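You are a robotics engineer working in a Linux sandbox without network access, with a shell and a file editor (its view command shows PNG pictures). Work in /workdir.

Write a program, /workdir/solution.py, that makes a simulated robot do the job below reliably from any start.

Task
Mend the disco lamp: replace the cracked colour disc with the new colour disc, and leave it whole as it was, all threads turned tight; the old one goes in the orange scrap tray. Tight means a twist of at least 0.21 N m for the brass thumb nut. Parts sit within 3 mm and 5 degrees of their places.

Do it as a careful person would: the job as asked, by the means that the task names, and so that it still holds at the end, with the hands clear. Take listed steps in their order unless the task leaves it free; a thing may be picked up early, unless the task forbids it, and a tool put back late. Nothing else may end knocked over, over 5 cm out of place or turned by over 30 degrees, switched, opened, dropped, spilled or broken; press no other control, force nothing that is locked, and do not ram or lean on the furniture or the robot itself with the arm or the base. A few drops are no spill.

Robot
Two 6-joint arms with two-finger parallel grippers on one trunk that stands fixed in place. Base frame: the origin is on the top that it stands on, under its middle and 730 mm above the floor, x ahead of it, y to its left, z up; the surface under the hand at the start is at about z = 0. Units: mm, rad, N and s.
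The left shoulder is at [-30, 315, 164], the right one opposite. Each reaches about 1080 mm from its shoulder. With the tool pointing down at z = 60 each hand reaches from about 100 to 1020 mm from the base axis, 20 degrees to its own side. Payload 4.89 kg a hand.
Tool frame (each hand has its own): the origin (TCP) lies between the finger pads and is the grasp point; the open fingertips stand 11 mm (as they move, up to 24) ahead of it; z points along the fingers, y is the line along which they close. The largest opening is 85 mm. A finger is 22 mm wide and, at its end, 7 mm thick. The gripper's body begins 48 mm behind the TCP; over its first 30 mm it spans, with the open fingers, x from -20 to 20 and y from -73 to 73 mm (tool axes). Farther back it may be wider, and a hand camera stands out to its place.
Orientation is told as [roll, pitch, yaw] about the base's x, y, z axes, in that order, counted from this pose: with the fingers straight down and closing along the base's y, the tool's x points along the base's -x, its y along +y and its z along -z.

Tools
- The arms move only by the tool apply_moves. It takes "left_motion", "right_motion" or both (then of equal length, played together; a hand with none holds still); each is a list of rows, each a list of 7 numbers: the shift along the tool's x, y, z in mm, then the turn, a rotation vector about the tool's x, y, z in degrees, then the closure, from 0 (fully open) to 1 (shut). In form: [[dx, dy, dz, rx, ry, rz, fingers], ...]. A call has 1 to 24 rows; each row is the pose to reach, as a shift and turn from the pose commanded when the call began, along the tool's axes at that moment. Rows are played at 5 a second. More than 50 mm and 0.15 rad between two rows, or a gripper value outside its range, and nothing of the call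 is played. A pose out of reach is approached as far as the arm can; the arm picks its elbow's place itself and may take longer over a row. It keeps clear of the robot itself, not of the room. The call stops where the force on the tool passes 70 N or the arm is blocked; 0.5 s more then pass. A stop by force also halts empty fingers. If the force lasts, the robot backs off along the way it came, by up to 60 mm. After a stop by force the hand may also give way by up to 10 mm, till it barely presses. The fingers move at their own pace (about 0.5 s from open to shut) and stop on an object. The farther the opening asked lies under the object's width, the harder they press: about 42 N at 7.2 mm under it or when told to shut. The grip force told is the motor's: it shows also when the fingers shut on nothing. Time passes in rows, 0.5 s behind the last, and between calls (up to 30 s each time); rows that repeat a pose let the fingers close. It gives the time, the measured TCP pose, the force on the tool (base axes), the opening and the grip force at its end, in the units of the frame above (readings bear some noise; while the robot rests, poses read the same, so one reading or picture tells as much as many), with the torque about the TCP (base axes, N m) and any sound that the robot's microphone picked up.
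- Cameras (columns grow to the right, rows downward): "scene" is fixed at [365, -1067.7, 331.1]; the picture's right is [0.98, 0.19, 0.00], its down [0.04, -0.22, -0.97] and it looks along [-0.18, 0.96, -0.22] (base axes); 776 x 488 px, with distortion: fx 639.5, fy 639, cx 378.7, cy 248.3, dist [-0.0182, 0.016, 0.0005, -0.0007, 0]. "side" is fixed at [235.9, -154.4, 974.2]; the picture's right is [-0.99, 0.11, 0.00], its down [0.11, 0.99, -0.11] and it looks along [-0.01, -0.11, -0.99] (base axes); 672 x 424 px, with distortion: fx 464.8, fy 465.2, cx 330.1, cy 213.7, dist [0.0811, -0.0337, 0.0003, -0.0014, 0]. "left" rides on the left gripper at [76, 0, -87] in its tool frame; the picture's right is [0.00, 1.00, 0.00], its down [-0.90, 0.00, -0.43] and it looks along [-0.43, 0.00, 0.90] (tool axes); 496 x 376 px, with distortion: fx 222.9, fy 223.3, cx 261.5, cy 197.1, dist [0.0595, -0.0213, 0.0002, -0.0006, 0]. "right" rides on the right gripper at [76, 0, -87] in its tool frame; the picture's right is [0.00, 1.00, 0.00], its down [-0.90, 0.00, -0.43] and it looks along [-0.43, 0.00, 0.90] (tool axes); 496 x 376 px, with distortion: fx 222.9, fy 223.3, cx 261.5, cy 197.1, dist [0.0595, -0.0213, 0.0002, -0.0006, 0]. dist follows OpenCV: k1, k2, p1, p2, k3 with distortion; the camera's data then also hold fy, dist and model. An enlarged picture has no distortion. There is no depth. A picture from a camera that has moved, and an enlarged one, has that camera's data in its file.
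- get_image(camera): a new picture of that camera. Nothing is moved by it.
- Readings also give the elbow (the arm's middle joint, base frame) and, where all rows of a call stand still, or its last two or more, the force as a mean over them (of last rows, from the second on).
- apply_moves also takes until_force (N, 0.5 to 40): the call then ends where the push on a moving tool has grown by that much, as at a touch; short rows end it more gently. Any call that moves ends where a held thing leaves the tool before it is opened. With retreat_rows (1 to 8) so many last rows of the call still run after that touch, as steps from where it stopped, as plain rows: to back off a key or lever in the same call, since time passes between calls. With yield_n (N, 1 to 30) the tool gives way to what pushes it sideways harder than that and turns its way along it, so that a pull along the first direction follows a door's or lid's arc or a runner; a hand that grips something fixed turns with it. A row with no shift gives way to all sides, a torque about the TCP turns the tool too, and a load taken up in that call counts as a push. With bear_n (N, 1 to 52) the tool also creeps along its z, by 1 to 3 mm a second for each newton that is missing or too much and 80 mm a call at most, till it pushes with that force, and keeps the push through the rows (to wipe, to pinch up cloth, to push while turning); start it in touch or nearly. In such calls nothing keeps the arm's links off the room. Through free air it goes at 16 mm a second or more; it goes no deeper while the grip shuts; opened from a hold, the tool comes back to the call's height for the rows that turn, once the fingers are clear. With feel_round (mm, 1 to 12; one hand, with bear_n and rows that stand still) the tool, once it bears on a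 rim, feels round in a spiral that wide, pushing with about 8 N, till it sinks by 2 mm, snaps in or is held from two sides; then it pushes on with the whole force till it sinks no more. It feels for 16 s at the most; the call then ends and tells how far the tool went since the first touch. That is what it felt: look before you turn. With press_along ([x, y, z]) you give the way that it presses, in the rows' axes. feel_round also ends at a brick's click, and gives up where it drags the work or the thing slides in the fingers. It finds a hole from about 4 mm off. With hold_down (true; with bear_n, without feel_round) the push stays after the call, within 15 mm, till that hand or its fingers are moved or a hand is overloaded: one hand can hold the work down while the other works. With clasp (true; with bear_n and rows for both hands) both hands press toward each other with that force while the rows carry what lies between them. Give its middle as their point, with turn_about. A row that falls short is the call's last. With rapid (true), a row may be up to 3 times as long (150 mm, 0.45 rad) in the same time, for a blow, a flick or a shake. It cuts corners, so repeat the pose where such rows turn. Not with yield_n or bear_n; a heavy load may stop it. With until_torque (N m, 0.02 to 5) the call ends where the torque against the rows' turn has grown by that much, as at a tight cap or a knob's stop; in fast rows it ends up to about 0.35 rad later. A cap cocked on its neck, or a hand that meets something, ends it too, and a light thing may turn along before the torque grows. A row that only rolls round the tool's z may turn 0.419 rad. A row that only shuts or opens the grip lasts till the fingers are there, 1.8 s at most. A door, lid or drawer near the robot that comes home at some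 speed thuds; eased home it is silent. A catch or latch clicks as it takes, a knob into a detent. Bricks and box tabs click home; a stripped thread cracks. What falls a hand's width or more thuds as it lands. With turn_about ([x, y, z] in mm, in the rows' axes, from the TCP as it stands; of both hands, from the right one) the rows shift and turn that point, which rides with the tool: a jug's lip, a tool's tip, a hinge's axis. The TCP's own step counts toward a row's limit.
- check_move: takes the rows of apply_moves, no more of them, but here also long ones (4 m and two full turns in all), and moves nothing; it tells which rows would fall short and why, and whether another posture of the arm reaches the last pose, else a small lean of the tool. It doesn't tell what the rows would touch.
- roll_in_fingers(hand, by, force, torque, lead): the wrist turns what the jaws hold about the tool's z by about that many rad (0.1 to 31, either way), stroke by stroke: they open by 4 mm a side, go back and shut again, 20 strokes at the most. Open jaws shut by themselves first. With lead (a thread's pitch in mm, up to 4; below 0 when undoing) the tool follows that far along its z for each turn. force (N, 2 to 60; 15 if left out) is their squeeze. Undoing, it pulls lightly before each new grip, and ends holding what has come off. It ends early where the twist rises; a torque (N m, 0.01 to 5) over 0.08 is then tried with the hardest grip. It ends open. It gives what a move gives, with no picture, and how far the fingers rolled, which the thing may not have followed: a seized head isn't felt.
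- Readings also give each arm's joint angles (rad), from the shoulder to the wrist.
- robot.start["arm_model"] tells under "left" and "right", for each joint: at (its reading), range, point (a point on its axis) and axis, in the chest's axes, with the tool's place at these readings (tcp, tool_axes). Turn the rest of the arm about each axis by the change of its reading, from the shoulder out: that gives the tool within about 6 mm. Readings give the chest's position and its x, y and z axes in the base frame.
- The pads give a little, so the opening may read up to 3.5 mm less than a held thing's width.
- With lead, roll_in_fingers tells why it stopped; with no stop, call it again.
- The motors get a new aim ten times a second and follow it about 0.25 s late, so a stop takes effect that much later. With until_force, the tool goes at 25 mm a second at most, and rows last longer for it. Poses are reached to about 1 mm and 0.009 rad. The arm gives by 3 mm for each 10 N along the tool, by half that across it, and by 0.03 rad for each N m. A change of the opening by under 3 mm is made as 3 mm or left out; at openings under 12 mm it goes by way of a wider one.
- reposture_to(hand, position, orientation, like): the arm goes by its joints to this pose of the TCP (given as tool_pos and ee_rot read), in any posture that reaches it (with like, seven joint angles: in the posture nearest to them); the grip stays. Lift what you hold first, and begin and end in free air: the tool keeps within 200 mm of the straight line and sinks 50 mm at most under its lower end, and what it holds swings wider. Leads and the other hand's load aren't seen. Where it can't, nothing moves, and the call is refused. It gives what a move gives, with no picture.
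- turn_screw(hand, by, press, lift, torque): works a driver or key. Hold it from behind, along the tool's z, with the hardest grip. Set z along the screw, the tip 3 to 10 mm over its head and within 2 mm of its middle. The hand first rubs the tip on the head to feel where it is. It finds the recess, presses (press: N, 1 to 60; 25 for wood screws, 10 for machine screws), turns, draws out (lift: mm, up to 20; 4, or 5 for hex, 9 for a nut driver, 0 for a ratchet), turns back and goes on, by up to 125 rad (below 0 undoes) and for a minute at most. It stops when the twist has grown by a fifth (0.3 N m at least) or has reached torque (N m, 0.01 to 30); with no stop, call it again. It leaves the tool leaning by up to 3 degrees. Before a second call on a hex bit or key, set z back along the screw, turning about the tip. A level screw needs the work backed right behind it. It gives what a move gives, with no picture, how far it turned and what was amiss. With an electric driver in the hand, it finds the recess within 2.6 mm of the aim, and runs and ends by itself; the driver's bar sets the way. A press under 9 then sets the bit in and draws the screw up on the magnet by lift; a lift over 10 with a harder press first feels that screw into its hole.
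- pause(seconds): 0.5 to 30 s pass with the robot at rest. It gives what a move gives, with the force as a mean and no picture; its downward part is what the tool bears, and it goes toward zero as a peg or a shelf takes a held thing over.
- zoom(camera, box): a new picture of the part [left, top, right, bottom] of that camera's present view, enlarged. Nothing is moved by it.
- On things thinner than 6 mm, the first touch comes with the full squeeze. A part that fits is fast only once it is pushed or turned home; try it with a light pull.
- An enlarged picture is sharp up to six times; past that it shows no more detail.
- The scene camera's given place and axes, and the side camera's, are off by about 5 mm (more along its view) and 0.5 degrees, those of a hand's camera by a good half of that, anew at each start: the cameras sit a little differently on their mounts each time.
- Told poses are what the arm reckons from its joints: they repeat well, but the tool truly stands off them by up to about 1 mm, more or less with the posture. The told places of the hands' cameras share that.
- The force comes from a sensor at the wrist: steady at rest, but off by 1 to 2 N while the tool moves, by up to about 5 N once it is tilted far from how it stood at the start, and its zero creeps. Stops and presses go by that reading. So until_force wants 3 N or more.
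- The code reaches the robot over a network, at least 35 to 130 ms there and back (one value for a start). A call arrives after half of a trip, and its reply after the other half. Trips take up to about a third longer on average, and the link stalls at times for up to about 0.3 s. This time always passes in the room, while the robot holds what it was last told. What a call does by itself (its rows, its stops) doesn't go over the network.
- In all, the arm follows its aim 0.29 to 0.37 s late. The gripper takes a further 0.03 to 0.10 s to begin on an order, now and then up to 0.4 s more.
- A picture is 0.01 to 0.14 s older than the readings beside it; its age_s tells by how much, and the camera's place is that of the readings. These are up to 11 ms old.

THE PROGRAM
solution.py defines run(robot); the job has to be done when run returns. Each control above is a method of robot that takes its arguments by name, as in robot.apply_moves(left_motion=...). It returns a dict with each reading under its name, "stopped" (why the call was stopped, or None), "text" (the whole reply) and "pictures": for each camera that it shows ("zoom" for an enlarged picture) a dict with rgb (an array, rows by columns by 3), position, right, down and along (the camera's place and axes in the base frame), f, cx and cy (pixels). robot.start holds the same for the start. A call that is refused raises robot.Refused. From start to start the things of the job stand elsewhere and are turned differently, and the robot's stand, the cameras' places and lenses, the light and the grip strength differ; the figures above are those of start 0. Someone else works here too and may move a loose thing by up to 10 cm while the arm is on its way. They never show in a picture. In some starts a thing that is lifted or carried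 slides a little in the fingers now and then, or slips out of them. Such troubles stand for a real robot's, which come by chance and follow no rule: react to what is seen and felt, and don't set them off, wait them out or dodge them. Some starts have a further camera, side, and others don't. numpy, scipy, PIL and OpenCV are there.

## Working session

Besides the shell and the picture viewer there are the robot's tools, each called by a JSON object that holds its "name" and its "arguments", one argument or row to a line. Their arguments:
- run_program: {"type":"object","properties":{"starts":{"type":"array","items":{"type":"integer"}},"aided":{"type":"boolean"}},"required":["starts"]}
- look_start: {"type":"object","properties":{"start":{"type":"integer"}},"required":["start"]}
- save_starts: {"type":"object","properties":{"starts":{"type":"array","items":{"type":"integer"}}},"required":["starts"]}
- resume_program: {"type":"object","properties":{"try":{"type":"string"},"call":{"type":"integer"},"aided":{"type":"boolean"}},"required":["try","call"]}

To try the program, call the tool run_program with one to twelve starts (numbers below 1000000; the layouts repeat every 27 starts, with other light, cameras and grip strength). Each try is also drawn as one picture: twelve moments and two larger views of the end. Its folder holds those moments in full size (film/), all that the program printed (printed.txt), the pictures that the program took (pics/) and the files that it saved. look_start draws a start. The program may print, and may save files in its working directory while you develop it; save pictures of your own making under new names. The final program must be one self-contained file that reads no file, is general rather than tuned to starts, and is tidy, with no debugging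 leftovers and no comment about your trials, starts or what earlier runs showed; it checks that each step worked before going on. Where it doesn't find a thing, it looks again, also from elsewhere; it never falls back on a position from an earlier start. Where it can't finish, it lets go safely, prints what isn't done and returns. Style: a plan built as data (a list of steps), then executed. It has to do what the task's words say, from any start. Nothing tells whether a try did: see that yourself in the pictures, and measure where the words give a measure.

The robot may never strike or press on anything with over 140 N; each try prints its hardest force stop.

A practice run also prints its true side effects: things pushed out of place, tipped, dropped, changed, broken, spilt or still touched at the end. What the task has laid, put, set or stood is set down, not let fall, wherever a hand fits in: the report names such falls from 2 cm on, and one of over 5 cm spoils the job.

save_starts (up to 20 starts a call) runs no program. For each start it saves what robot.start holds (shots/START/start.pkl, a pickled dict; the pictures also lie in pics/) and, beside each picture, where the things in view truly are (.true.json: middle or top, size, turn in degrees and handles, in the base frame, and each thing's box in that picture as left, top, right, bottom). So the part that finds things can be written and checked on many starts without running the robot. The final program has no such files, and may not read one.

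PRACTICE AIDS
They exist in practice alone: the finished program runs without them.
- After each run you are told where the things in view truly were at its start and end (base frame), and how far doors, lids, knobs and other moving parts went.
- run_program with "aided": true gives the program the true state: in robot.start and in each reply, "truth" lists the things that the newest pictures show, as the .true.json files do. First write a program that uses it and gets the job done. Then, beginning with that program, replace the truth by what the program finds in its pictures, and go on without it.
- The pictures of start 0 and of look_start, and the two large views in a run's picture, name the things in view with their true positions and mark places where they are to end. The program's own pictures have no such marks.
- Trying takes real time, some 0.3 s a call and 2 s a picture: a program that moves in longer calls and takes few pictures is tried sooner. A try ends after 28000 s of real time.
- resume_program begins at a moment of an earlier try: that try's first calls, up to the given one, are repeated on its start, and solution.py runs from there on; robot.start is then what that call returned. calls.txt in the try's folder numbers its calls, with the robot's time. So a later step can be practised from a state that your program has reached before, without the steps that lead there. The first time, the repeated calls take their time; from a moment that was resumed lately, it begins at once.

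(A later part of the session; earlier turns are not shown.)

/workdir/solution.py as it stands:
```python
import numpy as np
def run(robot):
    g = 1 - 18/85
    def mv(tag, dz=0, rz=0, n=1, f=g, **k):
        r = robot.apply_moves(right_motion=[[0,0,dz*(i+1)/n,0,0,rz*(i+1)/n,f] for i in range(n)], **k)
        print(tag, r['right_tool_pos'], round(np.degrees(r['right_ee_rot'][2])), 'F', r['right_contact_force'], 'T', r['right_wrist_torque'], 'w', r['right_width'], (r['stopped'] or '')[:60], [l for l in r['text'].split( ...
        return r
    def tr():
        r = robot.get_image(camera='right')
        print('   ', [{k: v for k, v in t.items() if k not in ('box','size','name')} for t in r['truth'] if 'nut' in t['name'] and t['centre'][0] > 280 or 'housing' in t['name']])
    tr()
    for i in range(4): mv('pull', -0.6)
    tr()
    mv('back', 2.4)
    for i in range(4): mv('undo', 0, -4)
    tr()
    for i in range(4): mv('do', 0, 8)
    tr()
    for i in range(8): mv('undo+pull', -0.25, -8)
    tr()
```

```bash
cd /workdir && sed -n 1,420p dev/part2.py
```

```text
# Moving

class Arm:
    """One arm with its camera. A pose is (position, axes); aim is the pose commanded, from which rows count."""

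    def __init__(self, robot, hand):
        self.robot, self.hand, self.reply = robot, hand, robot.start
        self.base = np.array(robot.start["arm_model"][hand]["point"][0])
        self.aim = self.first_pose = self.pose()
        self.first_picture = robot.start["pictures"][hand]
        self.fix = np.zeros(6)
        self.opening = FULL

    def read(self, name):
        return self.reply[f"{self.hand}_{name}"]

    def pose(self):
        return np.array(self.read("tool_pos")), about("xyz", np.degrees(self.read("ee_rot"))) @ DOWN

    def wrist(self):
        """The last joint's angle, counted like a roll about the tool's z."""
        return np.degrees(self.read("joint angles")[-1]) * (1 if self.hand == "right" else -1)

    def look(self, point=None, half=0):
        """A picture from the hand: of all that it sees, or enlarged to reach half mm round a point."""
        if point is None:
            return View(self.robot.get_image(camera=self.hand)["pictures"][self.hand], self.fix)
        (position, axes), (first_position, first_axes) = self.pose(), self.first_pose
        point = first_position + first_axes @ axes.T @ (point - position)
        view = View(self.first_picture, self.fix)
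        size = np.array(view.picture["rgb"].shape[1::-1]) - 1
        corner = size * min(half * view.scale(point) / size[1], 0.495)
        middle = np.clip(view.pixel(point), corner + 0.1, size - corner)
        box = np.r_[middle - corner, middle + corner].tolist()
        return View(self.robot.zoom(camera=self.hand, box=box)["pictures"]["zoom"], self.fix)

    def rows(self, poses):
        position, axes = self.aim
        return [np.r_[axes.T @ (p - position), Rotation.from_matrix(axes.T @ a).as_rotvec(degrees=True)]
                for p, a in poses]

    def motion(self, rows):
        return {f"{self.hand}_motion": [[*map(float, row), float(1 - self.opening / FULL)] for row in rows]}

    def reaches(self, *poses):
        return "every row is in reach" in self.robot.check_move(**self.motion(self.rows(poses)))["text"]

    def play(self, rows, **limit):
        """Play rows; tell whether they ran to their end rather than to the limit given."""
        self.reply = self.robot.apply_moves(**self.motion(rows), **limit)
        (position, axes), stopped = self.aim, self.reply["stopped"]
        shift = axes @ rows[-1][:3]
        if not stopped and "out of reach" not in self.reply["text"]:
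            self.aim = position + shift, axes @ Rotation.from_rotvec(rows[-1][3:], degrees=True).as_matrix()
            return True
        if stopped and "row's line" in stopped:
            self.aim = position + unit(shift) * ((self.pose()[0] - position) @ unit(shift)), axes
        else:
            self.aim = self.pose()
        if not stopped or "asked" not in stopped:
            raise Mishap(stopped or "the place is out of reach")
        return False

    def go(self, *poses, step=48, **limit):
        path = [pose for start, end in zip((self.aim, *poses), poses) for pose in between(start, end, step)]
        return all(self.play(self.rows(path[i:i + 24]), **limit) for i in range(0, len(path), 24))

    def shift(self, by, **options):
        return self.go((self.aim[0] + by, self.aim[1]), **options)

    def settle(self):
        """In free air, draw the aim toward the pose read, so that the two cannot drift apart."""
        (position, axes), (read_position, read_axes) = self.aim, self.pose()
        turn = Rotation.from_matrix(axes.T @ read_axes).as_rotvec()
        self.aim = position + 0.35 * (read_position - position), axes @ Rotation.from_rotvec(0.35 * turn).as_matrix()

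    def set_opening(self, opening):
        self.opening = min(opening, FULL)
        self.play([np.zeros(6)])

    def roll(self, degrees, opening=None, advance=0, rate=23.7, **limit):
        """Take an opening, then roll about the tool's z at rate degrees a row while advancing along it."""
        first = [] if opening in (None, self.opening) else [np.zeros(6)]
        self.opening = self.opening if opening is None else opening
        calls = int(abs(degrees) // (22 * rate)) + 1
        count = int(abs(degrees) / calls // rate) + 1
        rows = [np.array([0, 0, advance, 0, 0, degrees]) * k / count / calls for k in range(1, count + 1)]
        return all(self.play(rows if call else first + rows, **limit) for call in range(calls))

    def roll_to(self, wrist, opening=None, **options):
        return self.roll(wrist - self.wrist(), opening, **options)

    def stand_by(self):
        """Go up and out of the way, in front of the arm's own base."""
        place = np.array([self.base[0] + 360, self.base[1] + 30 * np.sign(self.base[1]), 430])
        self.go((np.r_[self.aim[0][:2], place[2]], self.aim[1]), (place, DOWN))

    def outline(self):
        """Points on the underside of the fingers, knuckles, body, camera and wrist, in the tool's frame."""
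        side = self.opening / 2
        slabs = ((-11, 11, side + 7, 24), (-15, 15, side + 24, -12), (-20, 20, side + 32, -48), (20, 100, 30, -65),
                 (-45, 45, 45, -80), (-50, 50, 50, -140), (-110, 110, 110, -200))
        return np.array([(x, y, z) for low, high, half, z in slabs
                         for x in np.linspace(low, high, 7) for y in np.linspace(-half, half, 15)])


# The job

@dataclass
class Part:
    name: str
    kind: Kind
    x: float
    spot: tuple
    fitted: bool = False        # whether it is on its seat
    lost: bool = False          # whether it has to be searched for
    top: np.ndarray = None      # where it was last known to be
    axis: np.ndarray = field(default_factory=UP.copy)
    yaw: float = 0              # the guard's own; for a round part, that under which the hand left it

    def place(self, top, yaw, axis=UP):
        self.top, self.yaw, self.axis, self.lost = top, yaw, axis, False

    def blocks(self):
        return [Block(self.top + height * UP, self.yaw, (length, width), rounding)
                for length, width, rounding, height in self.kind.bulk]


class Job:
    def __init__(self, robot):
        self.robot = robot
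        self.arms = [Arm(robot, hand) for hand in ("left", "right")]
        self.parts = {name: Part(name, *data, fitted=name != "new disc", lost=name == "new disc")
                      for name, data in PARTS.items()}
        self.nuts = [self.parts["right nut"], self.parts["left nut"]]
        self.arm = self.lamp = self.tray = self.board = None
        self.overview = self.earlier = None         # the newest view of the board, and that from before this step
        self.plan_points = self.clutter = None      # the board seen from above, and what is not bare of it
        self.held = self.hold = None                # the part in the hand; its top and axis in the tool's frame

    # Where things are

    def seat(self, part):
        return self.lamp.at(part.x, 0, part.kind.seat)

    def place_lamp(self, middle, yaw):
        self.lamp = Block(np.r_[middle[:2], HOUSING[2]], yaw, HOUSING[:2])
        for part in self.parts.values():
            if part.fitted:
                part.place(self.seat(part) + (0 if part.top is None else part.top[2] - part.kind.seat) * UP, yaw)

    def blocks(self, but=None):
        """All that is known to stand on the board."""
        pins = ((STUD_X, STUD_TOP), (-STUD_X, STUD_TOP), (0, SPINDLE_TOP))
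        blocks = [self.lamp] + [Block(self.lamp.at(x, 0, z), 0, (0, 0), 3) for x, z in pins]
        blocks += [block for part in self.parts.values() if not (part.lost or part is self.held or part is but)
                   for block in part.blocks()]
        if self.tray:
            blocks += [self.tray] + [Block(self.tray.at(x * TRAY[0], y * TRAY[1], TRAY[2]), self.tray.yaw,
                                           (abs(y) * TRAY[0], abs(x) * TRAY[1]), 2)
                                     for x, y in ((1, 0), (-1, 0), (0, 1), (0, -1))]
        return blocks

    def ground(self, point):
        """The point under this one on which a loose part would lie."""
        plate = self.parts["guard"].blocks()[0]
        levels = ((plate, plate.top[2]), (self.lamp, HOUSING[2]), (self.tray, TRAY_FLOOR), (self.board, BOARD[2]))
        return np.r_[point[:2], max((z for block, z in levels if block and block.outside(point) < 0), default=0)]

    def survey(self, shift=0):
        """Look the whole board over from above: the lamp, the tray and the bare places."""
        self.travel(self.lamp.at(shift, 70, 340), facing(self.lamp.yaw))
        self.overview = self.arm.look()
        view = [self.overview]
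        lamp, contrast = find_block(view, "lamp", [HOUSING], self.lamp.top, 130, self.lamp.yaw + np.arange(-45, 46, 3))
        if contrast > 0.3 and (apart(lamp.top, self.lamp.top) > 8 or abs(lamp.yaw - self.lamp.yaw) > 4):
            self.place_lamp(lamp.top, lamp.yaw)
        tray, contrast = find_block(view, "orange", [(*TRAY[:2], 22)], self.lamp.top, 380, np.arange(0, 90, 5), 3)
        if contrast > 0.25:
            self.tray = Block(tray.at(0, 0, TRAY[2]), tray.yaw, tray.half)
        if self.board is None:
            board, contrast = find_block(view, "wood", [BOARD], self.lamp.top, 150,
                                         self.lamp.yaw + np.arange(-30, 31, 1.5), 3)
            if contrast < 0.2:
                raise Mishap("the board is not seen")
            self.board = board
        self.plan_points = grid(self.board.top, about("z", self.lamp.yaw), 320, 2)
        edges = roughness(self.overview.sample(self.overview.tones, self.plan_points)) > 0.3
        edges &= self.board.outside(self.plan_points) < -10
        self.clutter = cv2.dilate(edges.astype(np.float32), np.ones((7, 7)))

    def free_spot(self, part):
        """The place on the board nearest to a part's own spot that has room for it and the fingers."""
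        points = self.plan_points
        taken = np.maximum(self.clutter, self.board.outside(points) > -3)
        for block in self.blocks(but=part):
            taken = np.maximum(taken, np.clip(1 - block.outside(points) / 14, 0, 1))
        length, width, rounding, _ = part.kind.bulk[0]
        room = round(max(length + rounding, part.kind.opening / 2 + 10)) | 1, round(width + rounding + 2) | 1
        cost = 3000 * cv2.blur(taken, room) + apart(points, self.lamp.at(*part.spot, 0))
        return points.reshape(-1, 3)[cost.argmin()]

    def find_pair(self, models, along):
        """Find two round things (rings, top) that lie as far apart as the studs: their middle, yaw and the camera."""
        tops = []
        for rings, top in models:
            view = self.arm.look(top, rings[-1][0] + 14)
            fit = find_rings(view, rings, [(top, along)], 9)
            if fit.share < SEEN:
                return None
            tops.append(fit.top)
        return np.mean(tops, axis=0), tops[0] - tops[1], view.place

    def measure_lamp(self, height=150):
        """Fix the lamp's place by its studs, or by the nuts on them, looking past whatever the hand holds."""
        models = [(NUT.rings, nut.top) if nut.fitted else (STUD_RINGS, self.lamp.at(nut.x, 0, STUD_TOP))
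                  for nut in self.nuts]
        for x, y, z in ((0, 90, height), (20, 70, height + 30), (-20, 110, height + 50)):
            self.travel(self.lamp.at(x, y, z), self.pose_for(self.lamp.top)[1] if self.held else facing(self.lamp.yaw))
            pair = self.find_pair(models, UP)
            if pair and abs(np.linalg.norm(pair[1][:2]) - 2 * STUD_X) < 1:
                return self.place_lamp(pair[0], heading(pair[1]))
        raise Mishap("the studs are not seen")

    def sight(self, part):
        """Look for a part where it should be, and note where it is."""
        kind = part.kind
        if kind is GUARD:
            plate, contrast = find_block([self.arm.look()], "purple", [(*kind.bulk[0][:2], part.top[2])], part.top, 12,
                                         part.yaw + np.arange(-8, 9), 1)
            if contrast < 0.3 or (part.fitted and apart(plate.top, part.top) > 6):
                return False
            if not part.fitted:
                part.place(plate.top, plate.yaw)
            return True
        view = self.arm.look(part.top - 0.3 * kind.foot * UP, kind.bulk[0][2] + 15)
        axes = [UP] + [about("yz", [tilt, turn]) @ UP for tilt, count in ((5, 6), (10, 12))
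                       for turn in np.arange(count) * 360 / count]
        others = [(part.top + rise * UP, axis) for rise in (-9, -4, 0, 4, 9) for axis in axes]
        fit = measure(view, kind.rings, part.top, part.axis, others, 11)
        if fit.share < (SEEN if part.fitted else KNOWN):
            return False
        part.place(fit.top, part.yaw, fit.axis)
        part.fitted = apart(fit.top, self.seat(part)) < 4
        return True

    def sight_fallen(self, part, place):
        """Look from three sides for a round part that lies toppled at a place, and note how it lies."""
        pieces, ground, views = part.kind.pieces, self.ground(place), []
        for turn in (100, 0, -100):
            axes = facing(self.lamp.yaw + turn)
            pose = ground * [1, 1, 0] + 55 * axes[:, 0] + 200 * UP, axes
            if self.arm.reaches(pose):
                self.travel(*pose)
                views.append(self.arm.look(ground + 10 * UP, 1.6 * pieces[0][0] + 18))
        self.arm.roll_to(0)
        if len(views) < 2:
            return False
        fit = find_fallen(views, pieces, ground, 10 + pieces[0][0] / 3)
        if fit.share < FALLEN:
            return False
        part.place(fit.top, part.yaw, fit.axis)
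        return True

    def approach(self, part):
        """Hover over a part, looking until it is seen right under the hand."""
        for _ in range(3):
            top, axis = part.top, part.axis
            grasp = self.grasp(part)
            if grasp is None:
                return False
            self.travel(grasp[0] + HOVER * axis, grasp[1])
            if not self.sight(part):
                return False
            if apart(top, part.top) < 5 and angle(axis, part.axis) < 4:
                return True
        return False

    def candidates(self, part, middle, reach):
        """The likeliest places (top, yaw) of a part that is not where it was, by change and by shape, best first."""
        kind, view, guard = part.kind, self.arm.look(middle, reach), self.parts["guard"]
        if kind is GUARD:
            plate, contrast = find_block([view], "purple", [(*kind.bulk[0][:2], BOARD[2] + kind.foot)], middle, reach,
                                         self.lamp.yaw + np.arange(-90, 90, 3))
            return [(plate.top, plate.yaw)] if contrast > 0.25 else []
        changed, shaped = [], []
        for level, on_lamp in ((BOARD[2], False), (GUARD.seat if guard.fitted else HOUSING[2], True)):
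            top = np.r_[middle[:2], level + kind.foot]
            change = change_scores(self.overview, self.earlier, top - kind.foot / 2 * UP, kind.bulk[0][2], 2 * reach)
            shape = ring_scores(view, kind.rings, top, UP, reach, reach / 170)
            for found, (places, score) in ((changed, change), (shaped, shape)):
                score[(self.board.outside(places) > 70) | ((self.lamp.outside(places) < 0) != on_lamp)] = 0
                for other in self.parts.values():
                    if other is not part and not other.lost:
                        score[other.blocks()[-1].outside(places) < 0] = 0
                for _ in range(2):
                    found.append((score.max(), *places[score.argmax(), :2]))
                    score[apart(places, places[score.argmax()]) < 20 + kind.bulk[0][2]] = 0
        tops = []
        for hits in zip(sorted(shaped)[::-1], sorted(changed)[::-1][:2]):
            tops += [self.ground(np.r_[x, y, 0]) + kind.foot * UP for score, x, y in hits if score > 0]
        return [(top, self.lamp.yaw) for top in tops]

    def search(self, part):
        """Search the board from several sides for a part that is not where it was."""
        last, was_fitted = part.top, part.fitted
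        for shift in (0, -150, 150):
            self.survey(shift)
            near = last is not None and shift == 0
            places = self.candidates(part, *((last, 150) if near else (self.board.top, 320)))
            if near and (was_fitted or apart(last, self.seat(part)) < 30):
                places.insert(0, (self.seat(part) + (not was_fitted) * part.kind.proud * UP, self.lamp.yaw))
            for top, yaw in places:
                part.place(top, yaw)
                part.fitted = apart(top, self.seat(part)) < 4
                if self.approach(part):
                    return
            part.top, part.axis, part.fitted, part.lost = last, UP, False, True
            if part.kind.pieces and any(self.sight_fallen(part, top) for top, _ in places[::-1]):
                return
            part.fitted = was_fitted
        raise Mishap(f"the {part.name} is not found")

    def find(self, part):
        """End hovering, open, over a part that stands upright; if need be, search for it and stand it up."""
        for _ in range(6):
            self.arm.opening = part.kind.opening
            if angle(part.axis, UP) > 14:
                self.turn_up(part)
            elif not part.lost and self.approach(part):
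                return
            else:
                self.search(part)
        raise Mishap(f"the {part.name} does not stand")

    # Carrying

    def holding(self):
        return abs(self.arm.read("width") - self.held.kind.width) < 3.5

    def move(self, *poses, **options):
        done = self.arm.go(*poses, **options)
        if self.held and not self.holding():
            raise Mishap(f"the {self.held.name} has left the fingers")
        return done

    def travel(self, position, axes):
        """Go to a pose by a level way that takes the hand and its load over everything."""
        outline = self.arm.outline()
        if self.held:
            (top, axis), (length, width, rounding, _) = self.hold, self.held.kind.bulk[0]
            spread = grid(np.zeros(3), np.diag([width + rounding, length + rounding, 0]), 1, 0.2).reshape(-1, 3)
            outline = np.vstack([outline, top - self.held.kind.foot * axis + spread @ swing(-UP, axis).T])
        start, end = (self.arm.aim[0] * [1, 1, 0], self.arm.aim[1]), (position * [1, 1, 0], axes)
        points = np.vstack([p + outline @ a.T for p, a in [start, *between(start, end, 10)]])
        room = min(headroom(points, self.blocks(), 12), points[:, 2].min() - TRAY[2])
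        height = max(self.arm.aim[0][2], position[2], 12 - room)
        up, over = ((p + height * UP, a) for p, a in (start, end))
        self.move(up, up, over, over, (position, axes))
        self.arm.settle()

    def has_room(self, part, position, axes):
        """Whether the open hand can come down to a pose at a part, in reach and clear of all but what bears it."""
        points = position + self.arm.outline() @ axes.T
        blocks = [block for block in self.blocks(but=part) if block.outside(position + PINCH * axes[:, 2]) > 0]
        beyond = self.board.outside(points) - max(self.board.outside(position), 0)
        return (headroom(points, blocks, 3) > 2 and all(points[:, 2] + 10 > 2 * (beyond - 35))
                and self.arm.reaches((position + HOVER * UP, axes), (position - 8 * UP, axes)))

    def grasp(self, part):
        """The pose for taking a part that has room, turned and leaning as little as may be."""
        for lean in (0, 10, 20, 28, -15):
            for turn in (0,) if part.kind is GUARD else (0, 30, -30, 60, -60, 90, -90):
                axes = swing(UP, part.axis) @ facing(part.yaw + turn) @ about("y", lean)
                rise = part.kind.grip - PINCH + 9 * np.sin(np.radians(abs(lean)))
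                position = part.top + rise * part.axis - PINCH * axes[:, 2]
                if self.has_room(part, position, axes):
                    return position, axes
        return None

    def turning(self, part, spot):
        """The poses for taking a toppled part by its widest piece and setting it on a spot, as upright as may be."""
        radius, *ends = part.kind.pieces[0]
        middle, turns = part.top - np.mean(ends) * part.axis, sorted(range(-105, 106, 15), key=abs)
        ways = []
        for turn in turns:
            x, y, z = part.axis @ facing(self.lamp.yaw + turn)
            tilt = np.degrees(np.arctan2(-x, -z))
            ways += [(max(abs(tilt - lean) - LEAN, 12), abs(lean), abs(turn), turn, lean, tilt)
                     for lean in np.linspace(-LEAN, LEAN, 5) if abs(y) < 0.14]
        for *_, turn, lean, tilt in sorted(ways):
            axes = facing(self.lamp.yaw + turn) @ about("y", lean)
            position = middle - (PINCH - radius / 3) * axes[:, 2]
            lowest = (position + self.arm.outline() @ axes.T)[:, 2].min()
            position[2] += max(self.ground(middle)[2] + 1.5 - lowest, 0)
            if not self.has_room(part, position, axes):
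                continue
            for end_turn in sorted(turns, key=lambda other: abs(other - turn)):
                end_axes = facing(self.lamp.yaw + end_turn) @ about("y", np.clip(lean - tilt, -LEAN, LEAN))
                carry = end_axes @ axes.T
                end = lying(part.kind.pieces, spot, carry @ part.axis) + carry @ (position - part.top), end_axes
                if self.has_room(part, *end):
                    return (position, axes), end
        raise Mishap(f"there is no room to stand the {part.name} up")

    def turn_up(self, part):
        """Set a toppled part down on a free spot, turned toward upright as far as the hand can lean."""
        arm, spot, width = self.arm, self.free_spot(part), 2 * part.kind.pieces[0][0]
        opening = arm.opening = min(width + 16, FULL)
        part.lost = True
        try:
            start, end = self.turning(part, spot)
        finally:
            part.axis = UP
        self.travel(start[0] + HOVER * UP, start[1])
        if not arm.go(start, step=5, until_force=6):
            raise Mishap(f"the fingers met something on the way to the toppled {part.name}")
        arm.set_opening(width - 5)
```

```bash
cd /workdir && sed -n 421,900p dev/part2.py; cat build.sh; cat dev/hook.py; cat dev/x2.py
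```

```text
        if abs(arm.read("width") - width) > 3.5:
            raise Mishap(f"the fingers missed the toppled {part.name}")
        arm.shift(HOVER * UP, step=10)
        arm.go((np.r_[start[0][:2], 200], start[1]))
        self.travel(end[0] + 25 * UP, end[1])
        arm.shift(-40 * UP, step=3, until_force=3)
        arm.set_opening(width + 5)
        arm.set_opening(opening)
        arm.shift(1.5 * HOVER * UP, step=20)
        part.place(spot + part.kind.foot * UP, self.lamp.yaw)

    def reach_for(self, part, wrist=None):
        """Find a part and bring the open fingers down round it, if asked with the wrist rolled to an angle."""
        self.find(part)
        grasp = self.grasp(part)
        if grasp is None:
            raise Mishap(f"there is no room to take the {part.name}")
        self.move((grasp[0] + HOVER * part.axis, grasp[1]))
        if wrist is not None:
            self.arm.roll_to(wrist)
        if not self.move((grasp[0], self.arm.aim[1]), step=5, until_force=6):
            raise Mishap(f"the fingers met something on the way to the {part.name}")

    def close_on(self, part):
        self.arm.set_opening(part.kind.squeeze)
        if abs(self.arm.read("width") - part.kind.width) > 3:
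            raise Mishap(f"the fingers missed the {part.name}")

    def lift(self, part):
        """Draw the gripped part straight up until it is free."""
        position, axes = self.arm.pose()
        self.held, self.hold = part, (axes.T @ (part.top - position), axes.T @ part.axis)
        fitted, part.fitted = part.fitted, False
        if not self.move((self.arm.aim[0] + HOVER * UP, self.arm.aim[1]), step=5, until_force=18):
            self.move((position, axes), step=5, until_force=5)
            self.held, part.fitted = None, fitted
            raise Mishap(f"the {part.name} is stuck")

    def take(self, part):
        if self.held is part:
            return
        self.reach_for(part)
        if part.kind is NUT and part.fitted:
            return self.unscrew(part)
        self.close_on(part)
        self.lift(part)

    def check_hold(self):
        """See how the part sits in the fingers now; tell whether it could be seen."""
        kind, (position, axes) = self.held.kind, self.arm.pose()
        top, axis = position + axes @ self.hold[0], axes @ self.hold[1]
        if kind is GUARD:
            pair = self.find_pair([(kind.rings, top + side * STUD_X * axes[:, 1]) for side in (1, -1)], axis)
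            if not pair:
                return False
            middle, span, camera = pair
            top = camera + (middle - camera) * 2 * STUD_X / np.linalg.norm(span)
        else:
            view = self.arm.look(top - 0.3 * kind.foot * axis, kind.bulk[0][2] + 14)
            others = [(top + rise * axis, Rotation.from_rotvec(tilt * axes[:, 1], degrees=True).apply(axis))
                      for rise in (-8, -4, 0, 4) for tilt in range(-16, 17, 4)]
            warp = np.eye(3) - kind.oval * np.outer(axes[:, 1], axes[:, 1])
            top, axis, share = measure(view, kind.rings, top, axis, others, 9, warp)
            if share < SEEN:
                return False
        self.hold = axes.T @ (top - position), axes.T @ axis
        return True

    def pose_for(self, top):
        """The pose that holds the carried part level, with its top at a point."""
        axes = facing(self.lamp.yaw)
        axes = swing(axes @ self.hold[1], UP) @ axes
        return top - axes @ self.hold[0], axes

    def bring(self, top):
        """Hold the carried part level at a point; tell whether it was seen in the fingers there."""
        self.travel(*self.pose_for(top))
        seen = self.check_hold()
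        self.move(self.pose_for(top))
        return seen

    def lower(self, top, *forces):
        """Lower the carried part till it bears; tell whether it got down to the point for its top."""
        position, axes = self.pose_for(top)
        for force in forces:
            if self.move((position - 11 * UP, axes), step=3, until_force=force):
                raise Mishap(f"nothing bears the {self.held.name}")
            if self.arm.pose()[0][2] < position[2] + 4.5:
                return True
        return False

    def release(self, top):
        """Let the part go where it bears, rise, and see that it stands."""
        part, self.held = self.held, None
        part.place(top, self.lamp.yaw)
        part.fitted = apart(top, self.seat(part)) < 4
        self.arm.set_opening(self.arm.read("width") + 4)
        self.arm.set_opening(part.kind.opening)
        self.arm.shift(HOVER * UP, step=20)
        if not self.sight(part):
            raise Mishap(f"the {part.name} is not where it was left")

    def put_down(self, foot):
        top = foot + self.held.kind.foot * UP
        self.bring(top + 35 * UP)
        if not self.lower(top, 3, 5):
            self.clutter[apart(self.plan_points, foot) < 30] = 1
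            raise Mishap("something lies in the way")
        self.release(top)

    def press(self, force):
        """Push down in small steps up to a force, and ease off."""
        start, rest = self.arm.aim, self.arm.read("contact_force")[2]
        for _ in range(14):
            self.arm.shift(-1.5 * UP)
            if self.arm.read("contact_force")[2] - rest > force:
                return self.move(start)
        raise Mishap(f"the {self.held.name} does not bear")

    def turn_tight(self):
        """Turn a nut that has come down in small steps with the hardest grip; tell whether it got tight."""
        self.arm.roll_to(min(self.arm.wrist(), STROKE - 120), NUT.opening)
        rest = self.arm.read("wrist_torque")[2]
        self.arm.set_opening(NUT.squeeze - 3)
        for _ in range(30):
            self.arm.roll(4)
            if self.arm.read("wrist_torque")[2] - rest > TIGHT:
                return True
        return False

    # The steps of the plan

    def find_lamp(self):
        """Find the lamp by its guard, give it to the nearer arm and send the other one away."""
        plate = (*GUARD.bulk[0][:2], GUARD.seat)
        pictures = [p for name, p in self.robot.start["pictures"].items() if name not in ("left", "right")]
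        if self.arm:
            for arm in self.arms:
                arm.stand_by()
            pictures = [self.robot.get_image(camera=name)["pictures"][name] for name in self.robot.start["pictures"]]
        self.arm = self.arm or self.arms[0]
        guard, contrast = find_block([View(p) for p in pictures], "purple", [plate, (7, 46, 135)],
                                     np.array([450, 0, 0]), 600, np.arange(-180, 0, 10), 5)
        if contrast < 0.2:
            raise Mishap("the lamp is not seen")
        self.arm, other = sorted(self.arms, key=lambda arm: apart(arm.base, guard.top))
        other.stand_by()
        self.place_lamp(guard.top, -90)
        self.arm.shift(max(380 - self.arm.aim[0][2], 0) * UP)
        for _ in range(2):
            self.travel(self.lamp.at(0, 20, 330), facing(self.lamp.yaw))
            view = self.arm.look()
            guard, contrast = find_block([view], "purple", [plate], self.lamp.top, 200, np.arange(-180, 0, 3))
            if contrast < 0.3:
                raise Mishap("the lamp is not seen from above")
            self.place_lamp(guard.top, guard.yaw)

    def calibrate(self):
        """Work out how the camera sits on the hand from three views of the nuts."""
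        sightings = []
        for height, turn in ((250, 0), (180, 80), (180, -80)):
            self.travel(self.lamp.at(0, 0, height), facing(self.lamp.yaw + turn))
            for index, nut in enumerate(self.nuts):
                view = self.arm.look(nut.top, 32)
                fit = find_rings(view, NUT.rings, [(nut.top + rise * UP, UP) for rise in (-3, 3)], 16)
                if fit.share < SEEN:
                    raise Mishap(f"the {nut.name} is not seen")
                sightings.append((index, view.picture, view.pixel(fit.top), view.scale(fit.top)))

        def misses(x):
            tops = np.c_[x[6:].reshape(2, 2), [NUT.seat] * 2]
            seen = [(View(picture, x[:6]).pixel(tops[index]) - pixel) / scale
                    for index, picture, pixel, scale in sightings]
            return np.r_[np.ravel(seen), x[:3] * 0.03, x[3:6] * 20, apart(*tops) - 2 * STUD_X]

        result = least_squares(misses, np.r_[self.arm.fix, self.nuts[0].top[:2], self.nuts[1].top[:2]])
        if abs(result.fun).max() > 1:
            raise Mishap("the views of the nuts disagree")
        self.arm.fix, ends = result.x[:6], result.x[6:].reshape(2, 2)
        self.place_lamp(ends.mean(0), heading(ends[0] - ends[1]))
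        self.survey()

    def unscrew(self, nut):
        """Undo a nut stroke by stroke until a light pull draws it off, and end holding it."""
        arm, loose_top = self.arm, NUT.seat + NUT.proud
        self.reach_for(nut, STROKE)
        self.close_on(nut)
        arm.roll(-16, rate=2)
        for stroke in range(16):
            climb = np.clip(loose_top + NUT.grip - arm.aim[0][2], 0, PITCH * 2 * STROKE / 360)
            arm.roll_to(-STROKE, NUT.width - 5, advance=-climb)
            start = arm.aim
            if stroke * 2 * STROKE / 360 > NUT.proud / PITCH:
                self.close_on(nut)
                if arm.shift(5 * UP, step=1, until_force=4):
                    break
                arm.go(start)
            arm.roll_to(STROKE, NUT.opening - 2)
        else:
            raise Mishap(f"the {nut.name} does not come off")
        nut.top = np.r_[nut.top[:2], (loose_top if nut.fitted else nut.top[2]) + 5]
        self.lift(nut)
        arm.roll_to(0)

    def set_aside(self, part):
        self.take(part)
        self.put_down(self.free_spot(part))

    def scrap(self, part):
        """Lay a part in the tray, unless it lies there, and see that it does."""
        for shift in (150, -150):
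            if not self.tray:
                self.survey(shift)
        if not self.tray:
            raise Mishap("the tray is not seen")
        self.find(part)
        if self.tray.outside(part.top) > -20:
            self.take(part)
            self.put_down(self.tray.at(0, 0, TRAY_FLOOR))
            self.survey()
        if self.tray.outside(part.top) > -20:
            raise Mishap(f"the {part.name} is not in the tray")

    def fit(self, part):
        """Put a part on its seat, and see that it sits there."""
        kind = part.kind
        self.take(part)
        for _ in range(3):
            self.measure_lamp(max(150, kind.seat + kind.grip + HOVER))
            top = self.seat(part) + kind.proud * UP
            if not self.bring(top + HOVER * UP):
                raise Mishap(f"the {part.name} is not seen in the fingers")
            if self.lower(top, 4, 8):
                break
            self.move(self.pose_for(top + HOVER * UP), step=10)
        else:
            raise Mishap(f"the {part.name} does not go on")
        if kind.press:
            self.press(kind.press)
        self.release(top)
        if np.linalg.norm(part.top - top) > 2.2 or angle(part.axis, UP) > 3:
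            raise Mishap(f"the {part.name} does not sit right")

    def tighten(self, nut):
        """Screw a nut down stroke by stroke, slowly near its seat, and turn it tight."""
        arm = self.arm
        if not nut.fitted:
            self.fit(nut)
        self.reach_for(nut, -STROKE)
        if not nut.fitted:
            raise Mishap(f"the {nut.name} is off its stud")
        for _ in range(14):
            left = arm.aim[0][2] - NUT.grip - NUT.seat
            fast = left > 1.8 * PITCH
            if not arm.roll_to(STROKE, NUT.width - 5, advance=np.clip(left, 0, PITCH * 2 * STROKE / 360),
                               rate=23.7 if fast else 8, until_torque=0.15 if fast else 0.07) and self.turn_tight():
                break
            arm.roll_to(-STROKE, NUT.opening - 2)
        else:
            raise Mishap(f"the {nut.name} does not get tight")
        arm.set_opening(NUT.opening)
        arm.shift(HOVER * UP, step=20)
        arm.roll_to(0)
        nut.place(self.seat(nut), self.lamp.yaw)
        if not self.approach(nut) or np.linalg.norm(nut.top - self.seat(nut)) > 2.2:
            self.fit(nut)
            raise Mishap(f"the {nut.name} got tight before it was down")

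    def inspect(self):
        """See that the lamp stands with both nuts on, and take the hand clear."""
        self.measure_lamp()
        self.survey()

    # Mishaps

    def let_go(self):
        """Empty the hand, setting down what it still holds, and rise."""
        if self.held and self.holding():
            self.put_down(self.free_spot(self.held))
            return
        if self.held:
            self.held.place(self.arm.pose()[0] * [1, 1, 0] + (BOARD[2] + self.held.kind.foot) * UP, self.lamp.yaw)
            self.held.lost, self.held = True, None
        self.arm.set_opening(max(self.arm.opening, self.arm.read("width") + 10))
        self.arm.shift(np.clip(250 - self.arm.aim[0][2], 0, HOVER) * UP, step=20)
        self.arm.roll_to(0)

    def perform(self, action, *names):
        """Do one step of the plan; after a mishap, let go, look again and start the step anew."""
        for attempt in range(TRIES):
            try:
                if attempt and self.board:
                    self.let_go()
                if self.board and not self.held:
                    self.survey()
                    self.earlier = self.earlier if attempt else self.overview
                getattr(self, action)(*(self.parts[name] for name in names))
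                return True
            except (Mishap, self.robot.Refused) as mishap:
                print(f"{action} {' '.join(names)}: {mishap}")
        return False


def run(robot):
    job = Job(robot)
    for index, step in enumerate(PLAN):
        if not job.perform(*step):
            if job.board:
                job.perform("let_go")
            print("Not done:", "; ".join(" ".join(step).replace("_", " ") for step in PLAN[index:]))
            return
    print("The lamp is mended.")
#!/bin/bash
# build.sh [dev]
cd /workdir; cat dev/part1.py dev/part2.py > dev/sol.py
if [ "$1" = dev ]; then cat dev/sol.py dev/hook.py $2 > solution.py; else cp dev/sol.py solution.py; fi
python3 -c "import ast,sys; ast.parse(open('solution.py').read())" && wc -l solution.py


# ---- development hook ----
import pickle as _pk, time as _tm, traceback as _tb
np.set_printoptions(precision=2, suppress=True, linewidth=200)
_TR = open('trace.txt', 'w'); _print = print
def print(*a):
    _print(*a, file=_TR, flush=True)
    if _tb.extract_stack()[-2].name in ('perform', 'run'): _print(_S['n'], *a)
_LOG = []; _S = dict(n=0, job=None, t=0, truth=None)
class _Proxy:
    def __init__(s, r): s.__dict__.update(_r=r, start=r.start, Refused=r.Refused)
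    def __getattr__(s, k):
        def f(**kw):
            _S['n'] += 1
            j = _S['job']; r = _S['inject'](s._r, j, kw) if k == 'apply_moves' and _S.get('inject') else getattr(s._r, k)(**kw)
            if r.get('truth'): _S['truth'] = r['truth']
            if r.get('truth') and k == 'get_image': _S['wide'] = r['truth']
            who = '/'.join([x.name for x in _tb.extract_stack()[:-1] if hasattr(Job, x.name) and x.name not in ('perform', 'move')][-3:])
            if k == 'apply_moves':
                h = 'left' if 'left_motion' in kw else 'right'; _S['t'] = r['t']
                ex = [l[:70] for l in r['text'].split('\n') if l.startswith(('stopped', 'heard')) or 'out of reach' in l]
                print(_S['n'], f"{r['t']:.0f}s", who, np.array(r[h + '_tool_pos']), np.degrees(r[h + '_ee_rot']).round(0), 'F', np.array(r[h + '_contact_force']), 'T', r[h + '_wrist_torque'][2], 'w', r[h + '_width'], *ex)
            elif k in ('zoom', 'get_image'):
                a = j.arm if j else None
                _LOG.append(dict(tag=who, n=_S['n'], pic=list(r['pictures'].values())[0], truth=r.get('truth'), p=a and a.pose()[0], R=a and a.pose()[1], fix=a and a.fix.copy()))
            elif k == 'check_move' and 'every row' not in r['text']: print(_S['n'], 'check', r['text'][:150])
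            return r
        return f
def _true(p):
    ts = [t for t in _S['truth'] or [] if 'centre' in t and 'foot_top_z' in t and not any(w in t['name'] for w in ('board', 'leaflet', 'housing'))]
    if not ts: return ''
    t = min(ts, key=lambda t: np.linalg.norm(np.r_[t['centre'][:2], t['foot_top_z'][1]] - p))
    return f"[true {t['name']} {t['centre'][:2]} z{t['foot_top_z']} tilt {t['tilt']}]"
_fr = find_rings
def find_rings(view, rings, guesses, *a, **k):
    f = _fr(view, rings, guesses, *a, **k)
    print('    ', _S['n'], f'rings{rings[0][0]}x{len(guesses)}', f.top, 'd', f.top - guesses[len(guesses) // 2][0], 'ax', np.degrees(f.axis[:2]).round(1), f'q{f.share:.2f}', _true(f.top) if len(guesses) == 1 else '')
    return f
_ff = find_fallen
def find_fallen(views, pieces, ground, reach):
    t0 = _tm.process_time(); f = _ff(views, pieces, ground, reach)
    m = f'fallen r{pieces[0][0]} views {len(views)} at {ground} -> {f.top} tilt {angle(f.axis, UP):.0f} head {heading(f.axis):.0f} q{f.share:.2f} {_tm.process_time() - t0:.0f}s {_true(ground + 15 * UP)}'
    print('    ', _S['n'], m); _print('   ', _S['n'], m)
    _LOG.append(dict(tag='FALLEN', n=_S['n'], pic=views[0].picture, truth=_S['truth'], ground=ground, fit=tuple(f), r=pieces[0][0], nv=len(views), fix=_S['job'].arm.fix.copy()))
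    return f
_cd = Job.candidates
def _candidates(s, part, *a):
    r = _cd(s, part, *a)
    key = part.name.split()[-1] if 'disc' not in part.name else part.name.split()[0]
    m = f"candidates {part.name} {[t.round().tolist() for t, _ in r]} true {[(t['centre'], t.get('tilt')) for t in _S.get('wide') or [] if key in t['name'] and 'goal' not in t['name']]}"
    print('    ', _S['n'], m); _print('   ', _S['n'], m); return r
Job.candidates = _candidates
_fb = find_block
def find_block(views, colour, *a, **k):
    b, c = _fb(views, colour, *a, **k); print('    ', _S['n'], 'block', colour, b.top, round(float(b.yaw), 1), f'c{c:.2f}'); return b, c
_pf = Job.perform
def _perform(s, *step):
    _S['job'] = s; print('==', *step, 'call', _S['n'], 'fix', s.arm and s.arm.fix * [1, 1, 1, 57, 57, 57], 'lamp', s.lamp and (s.lamp.top[:2], round(float(s.lamp.yaw), 2)))
    return _pf(s, *step)
Job.perform = _perform
_run = run
def run(robot):
    try: _run(_Proxy(robot))
    finally: _pk.dump(_LOG, open('log.pkl', 'wb'))


# drops injected at random
import zlib as _z
_D = dict(count=None, rng=None, left=5)
_lift = Job.lift
def _lift2(s, part):
    if _D['rng'] is None: _D['rng'] = np.random.default_rng(_z.crc32(s.robot.start['pictures']['scene']['rgb'].tobytes()) + SEED)
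    g = _D['rng']
    _D['count'] = int(g.integers(5, 34)) if _D['left'] and g.random() < CHANCE.get(part.name, 0.33) and _D.get('last') != (part.name, _S.get('step')) else None
    return _lift(s, part)
Job.lift = _lift2
_pf2 = Job.perform
def _perform2(s, *step):
    _S['step'] = step[0] == 'fit'
    return _pf2(s, *step)
Job.perform = _perform2
def _inject(r, j, kw):
    key = 'left_motion' if 'left_motion' in kw else 'right_motion'; rows = kw[key]
    if not (j and j.held) or _D['count'] is None: return r.apply_moves(**kw)
    if len(rows) <= _D['count']:
        _D['count'] -= len(rows); return r.apply_moves(**kw)
    k = _D['count']; _D['count'] = None; _D['left'] -= 1; _D['last'] = (j.held.name, _S.get('step'))
    wide = max(0, 1 - (j.held.kind.width + 12) / FULL)
    out = r.apply_moves(**{key: rows[:k] + [row[:6] + [wide] for row in rows[k:k + 2]]})
    _print('DROP', j.held.name, out[key.split('_')[0] + '_tool_pos'], 'call', _S['n'])
    out = r.apply_moves(**{key: [[0] * 6 + [rows[-1][6]]]}); _S['n'] += 1
    out = dict(out); out['stopped'] = 'the held thing left the tool'
    return out
_S['inject'] = _inject
SEED = 0; CHANCE = {}
```

```bash
cd /workdir && ls runs | tail -30; grep -h "^==\|: the\|: there\|: some\|: nothing" runs/018_start36/trace.txt | cut -c1-200 | head -80
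```

```text
016_start36
016_start37
016_start38
016_start40
016_start43
017_start39
017_start41
017_start42
017_start54
017_start55
017_start56
017_start58
017_start59
017_start61
017_start62
017_start64
017_start66
018_start27
018_start28
018_start29
018_start30
018_start31
018_start32
018_start33
018_start34
018_start35
018_start36
018_start37
018_start38
019_start27
== find_lamp call 0 fix None lamp None
== calibrate call 6 fix [0. 0. 0. 0. 0. 0.] lamp (array([ 263., -264.]), -45.0)
== unscrew right nut call 17 fix [-1.57  0.39 -2.33 -0.16  0.24  0.14] lamp (array([ 262.73, -262.03]), -45.1)
== set_aside right nut call 47 fix [-1.57  0.39 -2.33 -0.16  0.24  0.14] lamp (array([ 262.73, -262.03]), -45.1)
set_aside right nut: the held thing left the tool
72 154s set_aside/put_down/lower [ 487.6 -310.    40.8] [-0. -0. 45.] F [ 0.5 -0.3  0.5] T 0.03 w 27.2 stopped in row 15 (right hand): the force on the tool changed by as mu
== unscrew left nut call 76 fix [-1.57  0.39 -2.33 -0.16  0.24  0.14] lamp (array([ 262.73, -262.03]), -45.1)
unscrew left nut: the held thing left the tool
143 343s unscrew [ 215.4 -216.9  103. ] [   0.   -0. -172.] F [-1.   0.  -0.2] T -0.02 w 27.9 stopped in row 3 (right hand): the force on the tool changed by as muc
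148 355s unscrew [ 215.1 -216.8  102.8] [   0.    0. -173.] F [-1.  -0.6  0.1] T -0.04 w 27.9 stopped in row 3 (right hand): the force on the tool changed by as muc
153 368s unscrew [ 215.5 -216.3  103.1] [   0.   -0. -172.] F [-0.8  0.1 -0.3] T -0.01 w 27.9 stopped in row 3 (right hand): the force on the tool changed by as muc
158 380s unscrew [ 215.4 -216.9  102.8] [   0.    0. -173.] F [-1.5  0.  -0.2] T -0.04 w 27.9 stopped in row 3 (right hand): the force on the tool changed by as muc
163 392s unscrew [ 215.3 -216.7  102.9] [   0.    0. -172.] F [-0.8 -0.3 -0.2] T -0.01 w 27.9 stopped in row 3 (right hand): the force on the tool changed by as muc
168 404s unscrew [ 215.3 -216.5  102.9] [   0.    0. -173.] F [-0.9 -0.6 -0.2] T -0.06 w 27.9 stopped in row 3 (right hand): the force on the tool changed by as muc
173 416s unscrew [ 215.1 -216.3  103. ] [   0.   -0. -173.] F [-0.3 -0.1 -0.2] T 0.0 w 27.9 stopped in row 2 (right hand): the force on the tool changed by as muc
178 428s unscrew [ 215.2 -217.   102.7] [   0.   -0. -173.] F [-1.4 -0.4 -0.1] T -0.01 w 27.9 stopped in row 3 (right hand): the force on the tool changed by as muc
183 441s unscrew [ 215.9 -216.   103.1] [   0.   -0. -173.] F [-0.6 -0.2 -0.1] T 0.0 w 27.9 stopped in row 3 (right hand): the force on the tool changed by as muc
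unscrew left nut: the left nut does not come off
216 540s unscrew [ 215.8 -217.8  103.2] [   0.    0. -173.] F [-1.2 -0.2 -0.1] T -0.06 w 27.9 stopped in row 3 (right hand): the force on the tool changed by as muc
221 551s unscrew [ 215.4 -217.7  102.9] [   0.    0. -173.] F [-1.  -0.1  0.3] T -0.09 w 27.9 stopped in row 3 (right hand): the force on the tool changed by as muc
226 563s unscrew [ 215.6 -217.7  102.6] [   0.    0. -173.] F [-0.6  0.5 -0.1] T -0.04 w 27.9 stopped in row 3 (right hand): the force on the tool changed by as muc
231 574s unscrew [ 216.  -217.6  102.7] [   0.    0. -173.] F [-0.7  0.   0.1] T -0.07 w 27.9 stopped in row 3 (right hand): the force on the tool changed by as muc
236 585s unscrew [ 216.  -217.9  103.2] [   0.    0. -173.] F [-1.1  0.1  0.1] T -0.06 w 27.9 stopped in row 3 (right hand): the force on the tool changed by as muc
241 598s unscrew [ 215.7 -217.9  102.6] [   0.    0. -173.] F [-0.9  0.2 -0.4] T -0.06 w 27.9 stopped in row 3 (right hand): the force on the tool changed by as muc
246 609s unscrew [ 216.1 -217.4  103.6] [   0.    0. -173.] F [-0.9 -0.1 -0.4] T -0.22 w 27.9 stopped in row 3 (right hand): the force on the tool changed by as muc
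251 622s unscrew [ 216.  -217.4  103. ] [   0.    0. -173.] F [-1.1 -0.2 -0.2] T -0.09 w 27.9 stopped in row 3 (right hand): the force on the tool changed by as muc
256 633s unscrew [ 215.5 -217.4  102.6] [   0.    0. -173.] F [-0.4  0.3  0.3] T -0.01 w 27.9 stopped in row 3 (right hand): the force on the tool changed by as muc
unscrew left nut: the left nut does not come off
== set_aside left nut call 291 fix [-1.57  0.39 -2.33 -0.16  0.24  0.14] lamp (array([ 272.73, -256.03]), -33.1)
295 741s set_aside/put_down/lower [222.7 -55.2  41.1] [-0.  0. 57.] F [-0.4  0.7  0.6] T 0.0 w 27.6 stopped in row 14 (right hand): the force on the tool changed by as mu
== set_aside guard call 299 fix [-1.57  0.39 -2.33 -0.16  0.24  0.14] lamp (array([ 272.73, -256.03]), -33.1)
314 767s set_aside/put_down/lower [ 303.9 -133.1   94.8] [ 0. -0. 57.] F [-0.2  1.  -0.8] T 0.0 w 14.0 stopped in row 14 (right hand): the force on the tool changed by as mu
== set_aside dome call 318 fix [-1.57  0.39 -2.33 -0.16  0.24  0.14] lamp (array([ 272.73, -256.03]), -33.1)
332 799s set_aside/put_down/lower [158.1 -85.5  41.7] [-0.  0. 57.] F [-0.3  0.6  0.5] T 0.0 w 56.0 stopped in row 14 (right hand): the force on the tool changed by as mu
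== set_aside cap call 336 fix [-1.57  0.39 -2.33 -0.16  0.24  0.14] lamp (array([ 272.73, -256.03]), -33.1)
set_aside cap: the held thing left the tool
370 854s set_aside/put_down/lower [ 543.4 -330.5   34.2] [ 1. -0. 57.] F [-0.5  1.   1.1] T 0.0 w 14.8 stopped in row 14 (right hand): the force on the tool changed by as mu
== scrap cracked disc call 374 fix [-1.57  0.39 -2.33 -0.16  0.24  0.14] lamp (array([ 272.73, -256.03]), -33.1)
391 893s scrap/put_down/lower [ 410.1 -412.5   45.8] [-0.  0. 57.] F [-0.3  0.8  0.7] T -0.01 w 17.9 stopped in row 14 (right hand): the force on the tool changed by as mu
== fit new disc call 397 fix [-1.57  0.39 -2.33 -0.16  0.24  0.14] lamp (array([ 272.73, -256.03]), -33.1)
421 check right hand would fall short: row 1, 2 (row 1: the arm would meet the robot's body; short by 238.0 mm and 0.628 rad; another posture of the arm reaches
422 check right hand would fall short: row 1, 2 (row 1: the arm would meet the robot's body; short by 235.0 mm and 0.925 rad; another posture of the arm reaches
423 check right hand would fall short: row 1, 2 (row 1: the arm would meet the robot's body; short by 276.0 mm and 1.082 rad; another posture of the arm reaches
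436 check right hand would fall short: row 1 (row 1: the arm would meet the robot's body; short by 297.0 mm and 1.606 rad; another posture of the arm reaches th
fit new disc: there is no room to stand the new disc up
fit new disc: there is no room to stand the new disc up
fit new disc: the held thing left the tool
595 1248s fit/lower [ 274.3 -250.9   92.8] [ 0. 10. 58.] F [-0.9  1.   1.1] T 0.01 w 17.6 stopped in row 23 (right hand): the force on the tool changed by as mu
== fit cap call 599 fix [-1.57  0.39 -2.33 -0.16  0.24  0.14] lamp (array([ 273.15, -254.67]), -32.49)
616 1285s fit/lower [ 272.9 -253.7  106.9] [-0. -1. 58.] F [ 0.9  1.9 -2.6] T 0.02 w 14.8 heard: snap stopped in row 22 (right hand): the force on the tool changed by as mu
== fit dome call 626 fix [-1.57  0.39 -2.33 -0.16  0.24  0.14] lamp (array([ 273.1 , -254.66]), -32.46)
643 1322s fit/lower [ 273.7 -252.5   87. ] [-0.  0. 58.] F [-0.4  1.2  0.3] T 0.0 w 56.0 stopped in row 23 (right hand): the force on the tool changed by as mu
== fit guard call 647 fix [-1.57  0.39 -2.33 -0.16  0.24  0.14] lamp (array([ 273.1 , -254.61]), -32.5)
665 1352s fit/lower [ 273.3 -254.1  146.8] [ 0. -0. 58.] F [-0.9  0.5  1. ] T -0.01 w 14.0 stopped in row 22 (right hand): the force on the tool changed by as mu
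== fit left nut call 669 fix [-1.57  0.39 -2.33 -0.16  0.24  0.14] lamp (array([ 273.29, -254.25]), -32.47)
686 1382s fit/lower [ 215.2 -217.8  102.3] [ 0.  0. 58.] F [-1.   0.8  0.6] T -0.06 w 27.2 stopped in row 22 (right hand): the force on the tool changed by as mu
== tighten left nut call 690 fix [-1.57  0.39 -2.33 -0.16  0.24  0.14] lamp (array([ 273.26, -254.36]), -32.44)
710 1449s tighten [ 215.3 -219.3   97.6] [  0.   0. 102.] F [-0.6  0.2  0.6] T -0.03 w 27.9 stopped in row 13 (right hand): the torque grew by the amount asked; t
747 1499s tighten [ 215.  -218.9   96.7] [ -0.   0. 179.] F [-0.9  1.8  0.5] T -0.05 w 27.6 stopped in row 4 (right hand): the torque grew by the amount asked; th
== fit right nut call 770 fix [-1.57  0.39 -2.33 -0.16  0.24  0.14] lamp (array([ 273.26, -254.36]), -32.44)
fit right nut: the held thing left the tool
831 1651s fit/take/unscrew [ 332.4 -291.2  102.9] [ -0.   0. 164.] F [-0.5  1.5 -0.4] T -0.2 w 27.2 stopped in row 4 (right hand): the force on the tool changed by as muc
836 1663s fit/take/unscrew [ 331.9 -291.   103.6] [  0.  -0. 165.] F [-0.3  0.6  0.4] T -0.09 w 27.2 stopped in row 3 (right hand): the force on the tool changed by as muc
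841 1676s fit/take/unscrew [ 332.1 -291.6  103. ] [  0.   0. 165.] F [-1.1  1.  -0.2] T -0.07 w 27.2 stopped in row 4 (right hand): the force on the tool changed by as muc
846 1688s fit/take/unscrew [ 331.5 -291.8  103.5] [  0.   0. 165.] F [-0.9  1.1  0. ] T -0.05 w 27.2 stopped in row 4 (right hand): the force on the tool changed by as muc
851 1700s fit/take/unscrew [ 331.9 -291.3  103.1] [ -0.   0. 164.] F [-0.6  0.9  0. ] T -0.04 w 27.2 stopped in row 4 (right hand): the force on the tool changed by as muc
856 1711s fit/take/unscrew [ 331.4 -292.1  103.5] [  0.  -0. 165.] F [-0.7  1.2  0. ] T -0.05 w 27.2 stopped in row 4 (right hand): the force on the tool changed by as muc
861 1723s fit/take/unscrew [ 332.  -291.4  103.5] [  0.  -0. 164.] F [-0.2  0.6 -0.1] T -0.06 w 27.2 stopped in row 4 (right hand): the force on the tool changed by as muc
866 1734s fit/take/unscrew [ 332.3 -290.9  103.5] [ -0.  -0. 165.] F [-0.1  1.2 -0.3] T -0.07 w 27.2 stopped in row 3 (right hand): the force on the tool changed by as muc
871 1748s fit/take/unscrew [ 331.3 -291.3  103.6] [ -0.   0. 164.] F [-0.5  0.7 -0.2] T -0.08 w 27.2 stopped in row 4 (right hand): the force on the tool changed by as muc
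fit right nut: the right nut does not come off
910 1851s fit/take/unscrew [ 333.8 -291.4  103.6] [ -0.   0. 164.] F [-0.9  0.3  0.1] T -0.04 w 26.4 stopped in row 4 (right hand): the force on the tool changed by as muc
915 1862s fit/take/unscrew [ 333.9 -291.7  103.4] [  0.  -0. 164.] F [-0.8  0.8  0. ] T -0.07 w 26.4 stopped in row 4 (right hand): the force on the tool changed by as muc
920 1874s fit/take/unscrew [ 333.9 -291.6  103.5] [ -0.   0. 165.] F [-0.6  0.5  0.1] T -0.06 w 26.8 stopped in row 4 (right hand): the force on the tool changed by as muc
925 1887s fit/take/unscrew [ 334.  -291.5  103.3] [ -0.   0. 164.] F [-0.8  0.6 -0.2] T -0.25 w 26.4 stopped in row 4 (right hand): the force on the tool changed by as muc
930 1899s fit/take/unscrew [ 333.7 -292.   102.9] [  0.  -0. 165.] F [-0.5  0.6  0.2] T -0.06 w 26.4 stopped in row 3 (right hand): the force on the tool changed by as muc
935 1911s fit/take/unscrew [ 334.1 -291.8  103.4] [ -0.   0. 165.] F [0.  0.8 0.2] T 0.01 w 26.0 stopped in row 4 (right hand): the force on the tool changed by as muc
949 1941s fit/lower [ 334.8 -291.   103.2] [ 0.  0. 67.] F [-1.1  0.7  1.1] T 0.0 w 27.9 stopped in row 22 (right hand): the force on the tool changed by as mu
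== tighten right nut call 953 fix [-1.57  0.39 -2.33 -0.16  0.24  0.14] lamp (array([ 272.76, -265.31]), -23.08)
976 2026s tighten [ 335.2 -291.2   96.7] [-0.  0. 27.] F [-1.   0.1  0.1] T -0.05 w 27.6 stopped in row 19 (right hand): the torque grew by the amount asked; t
```

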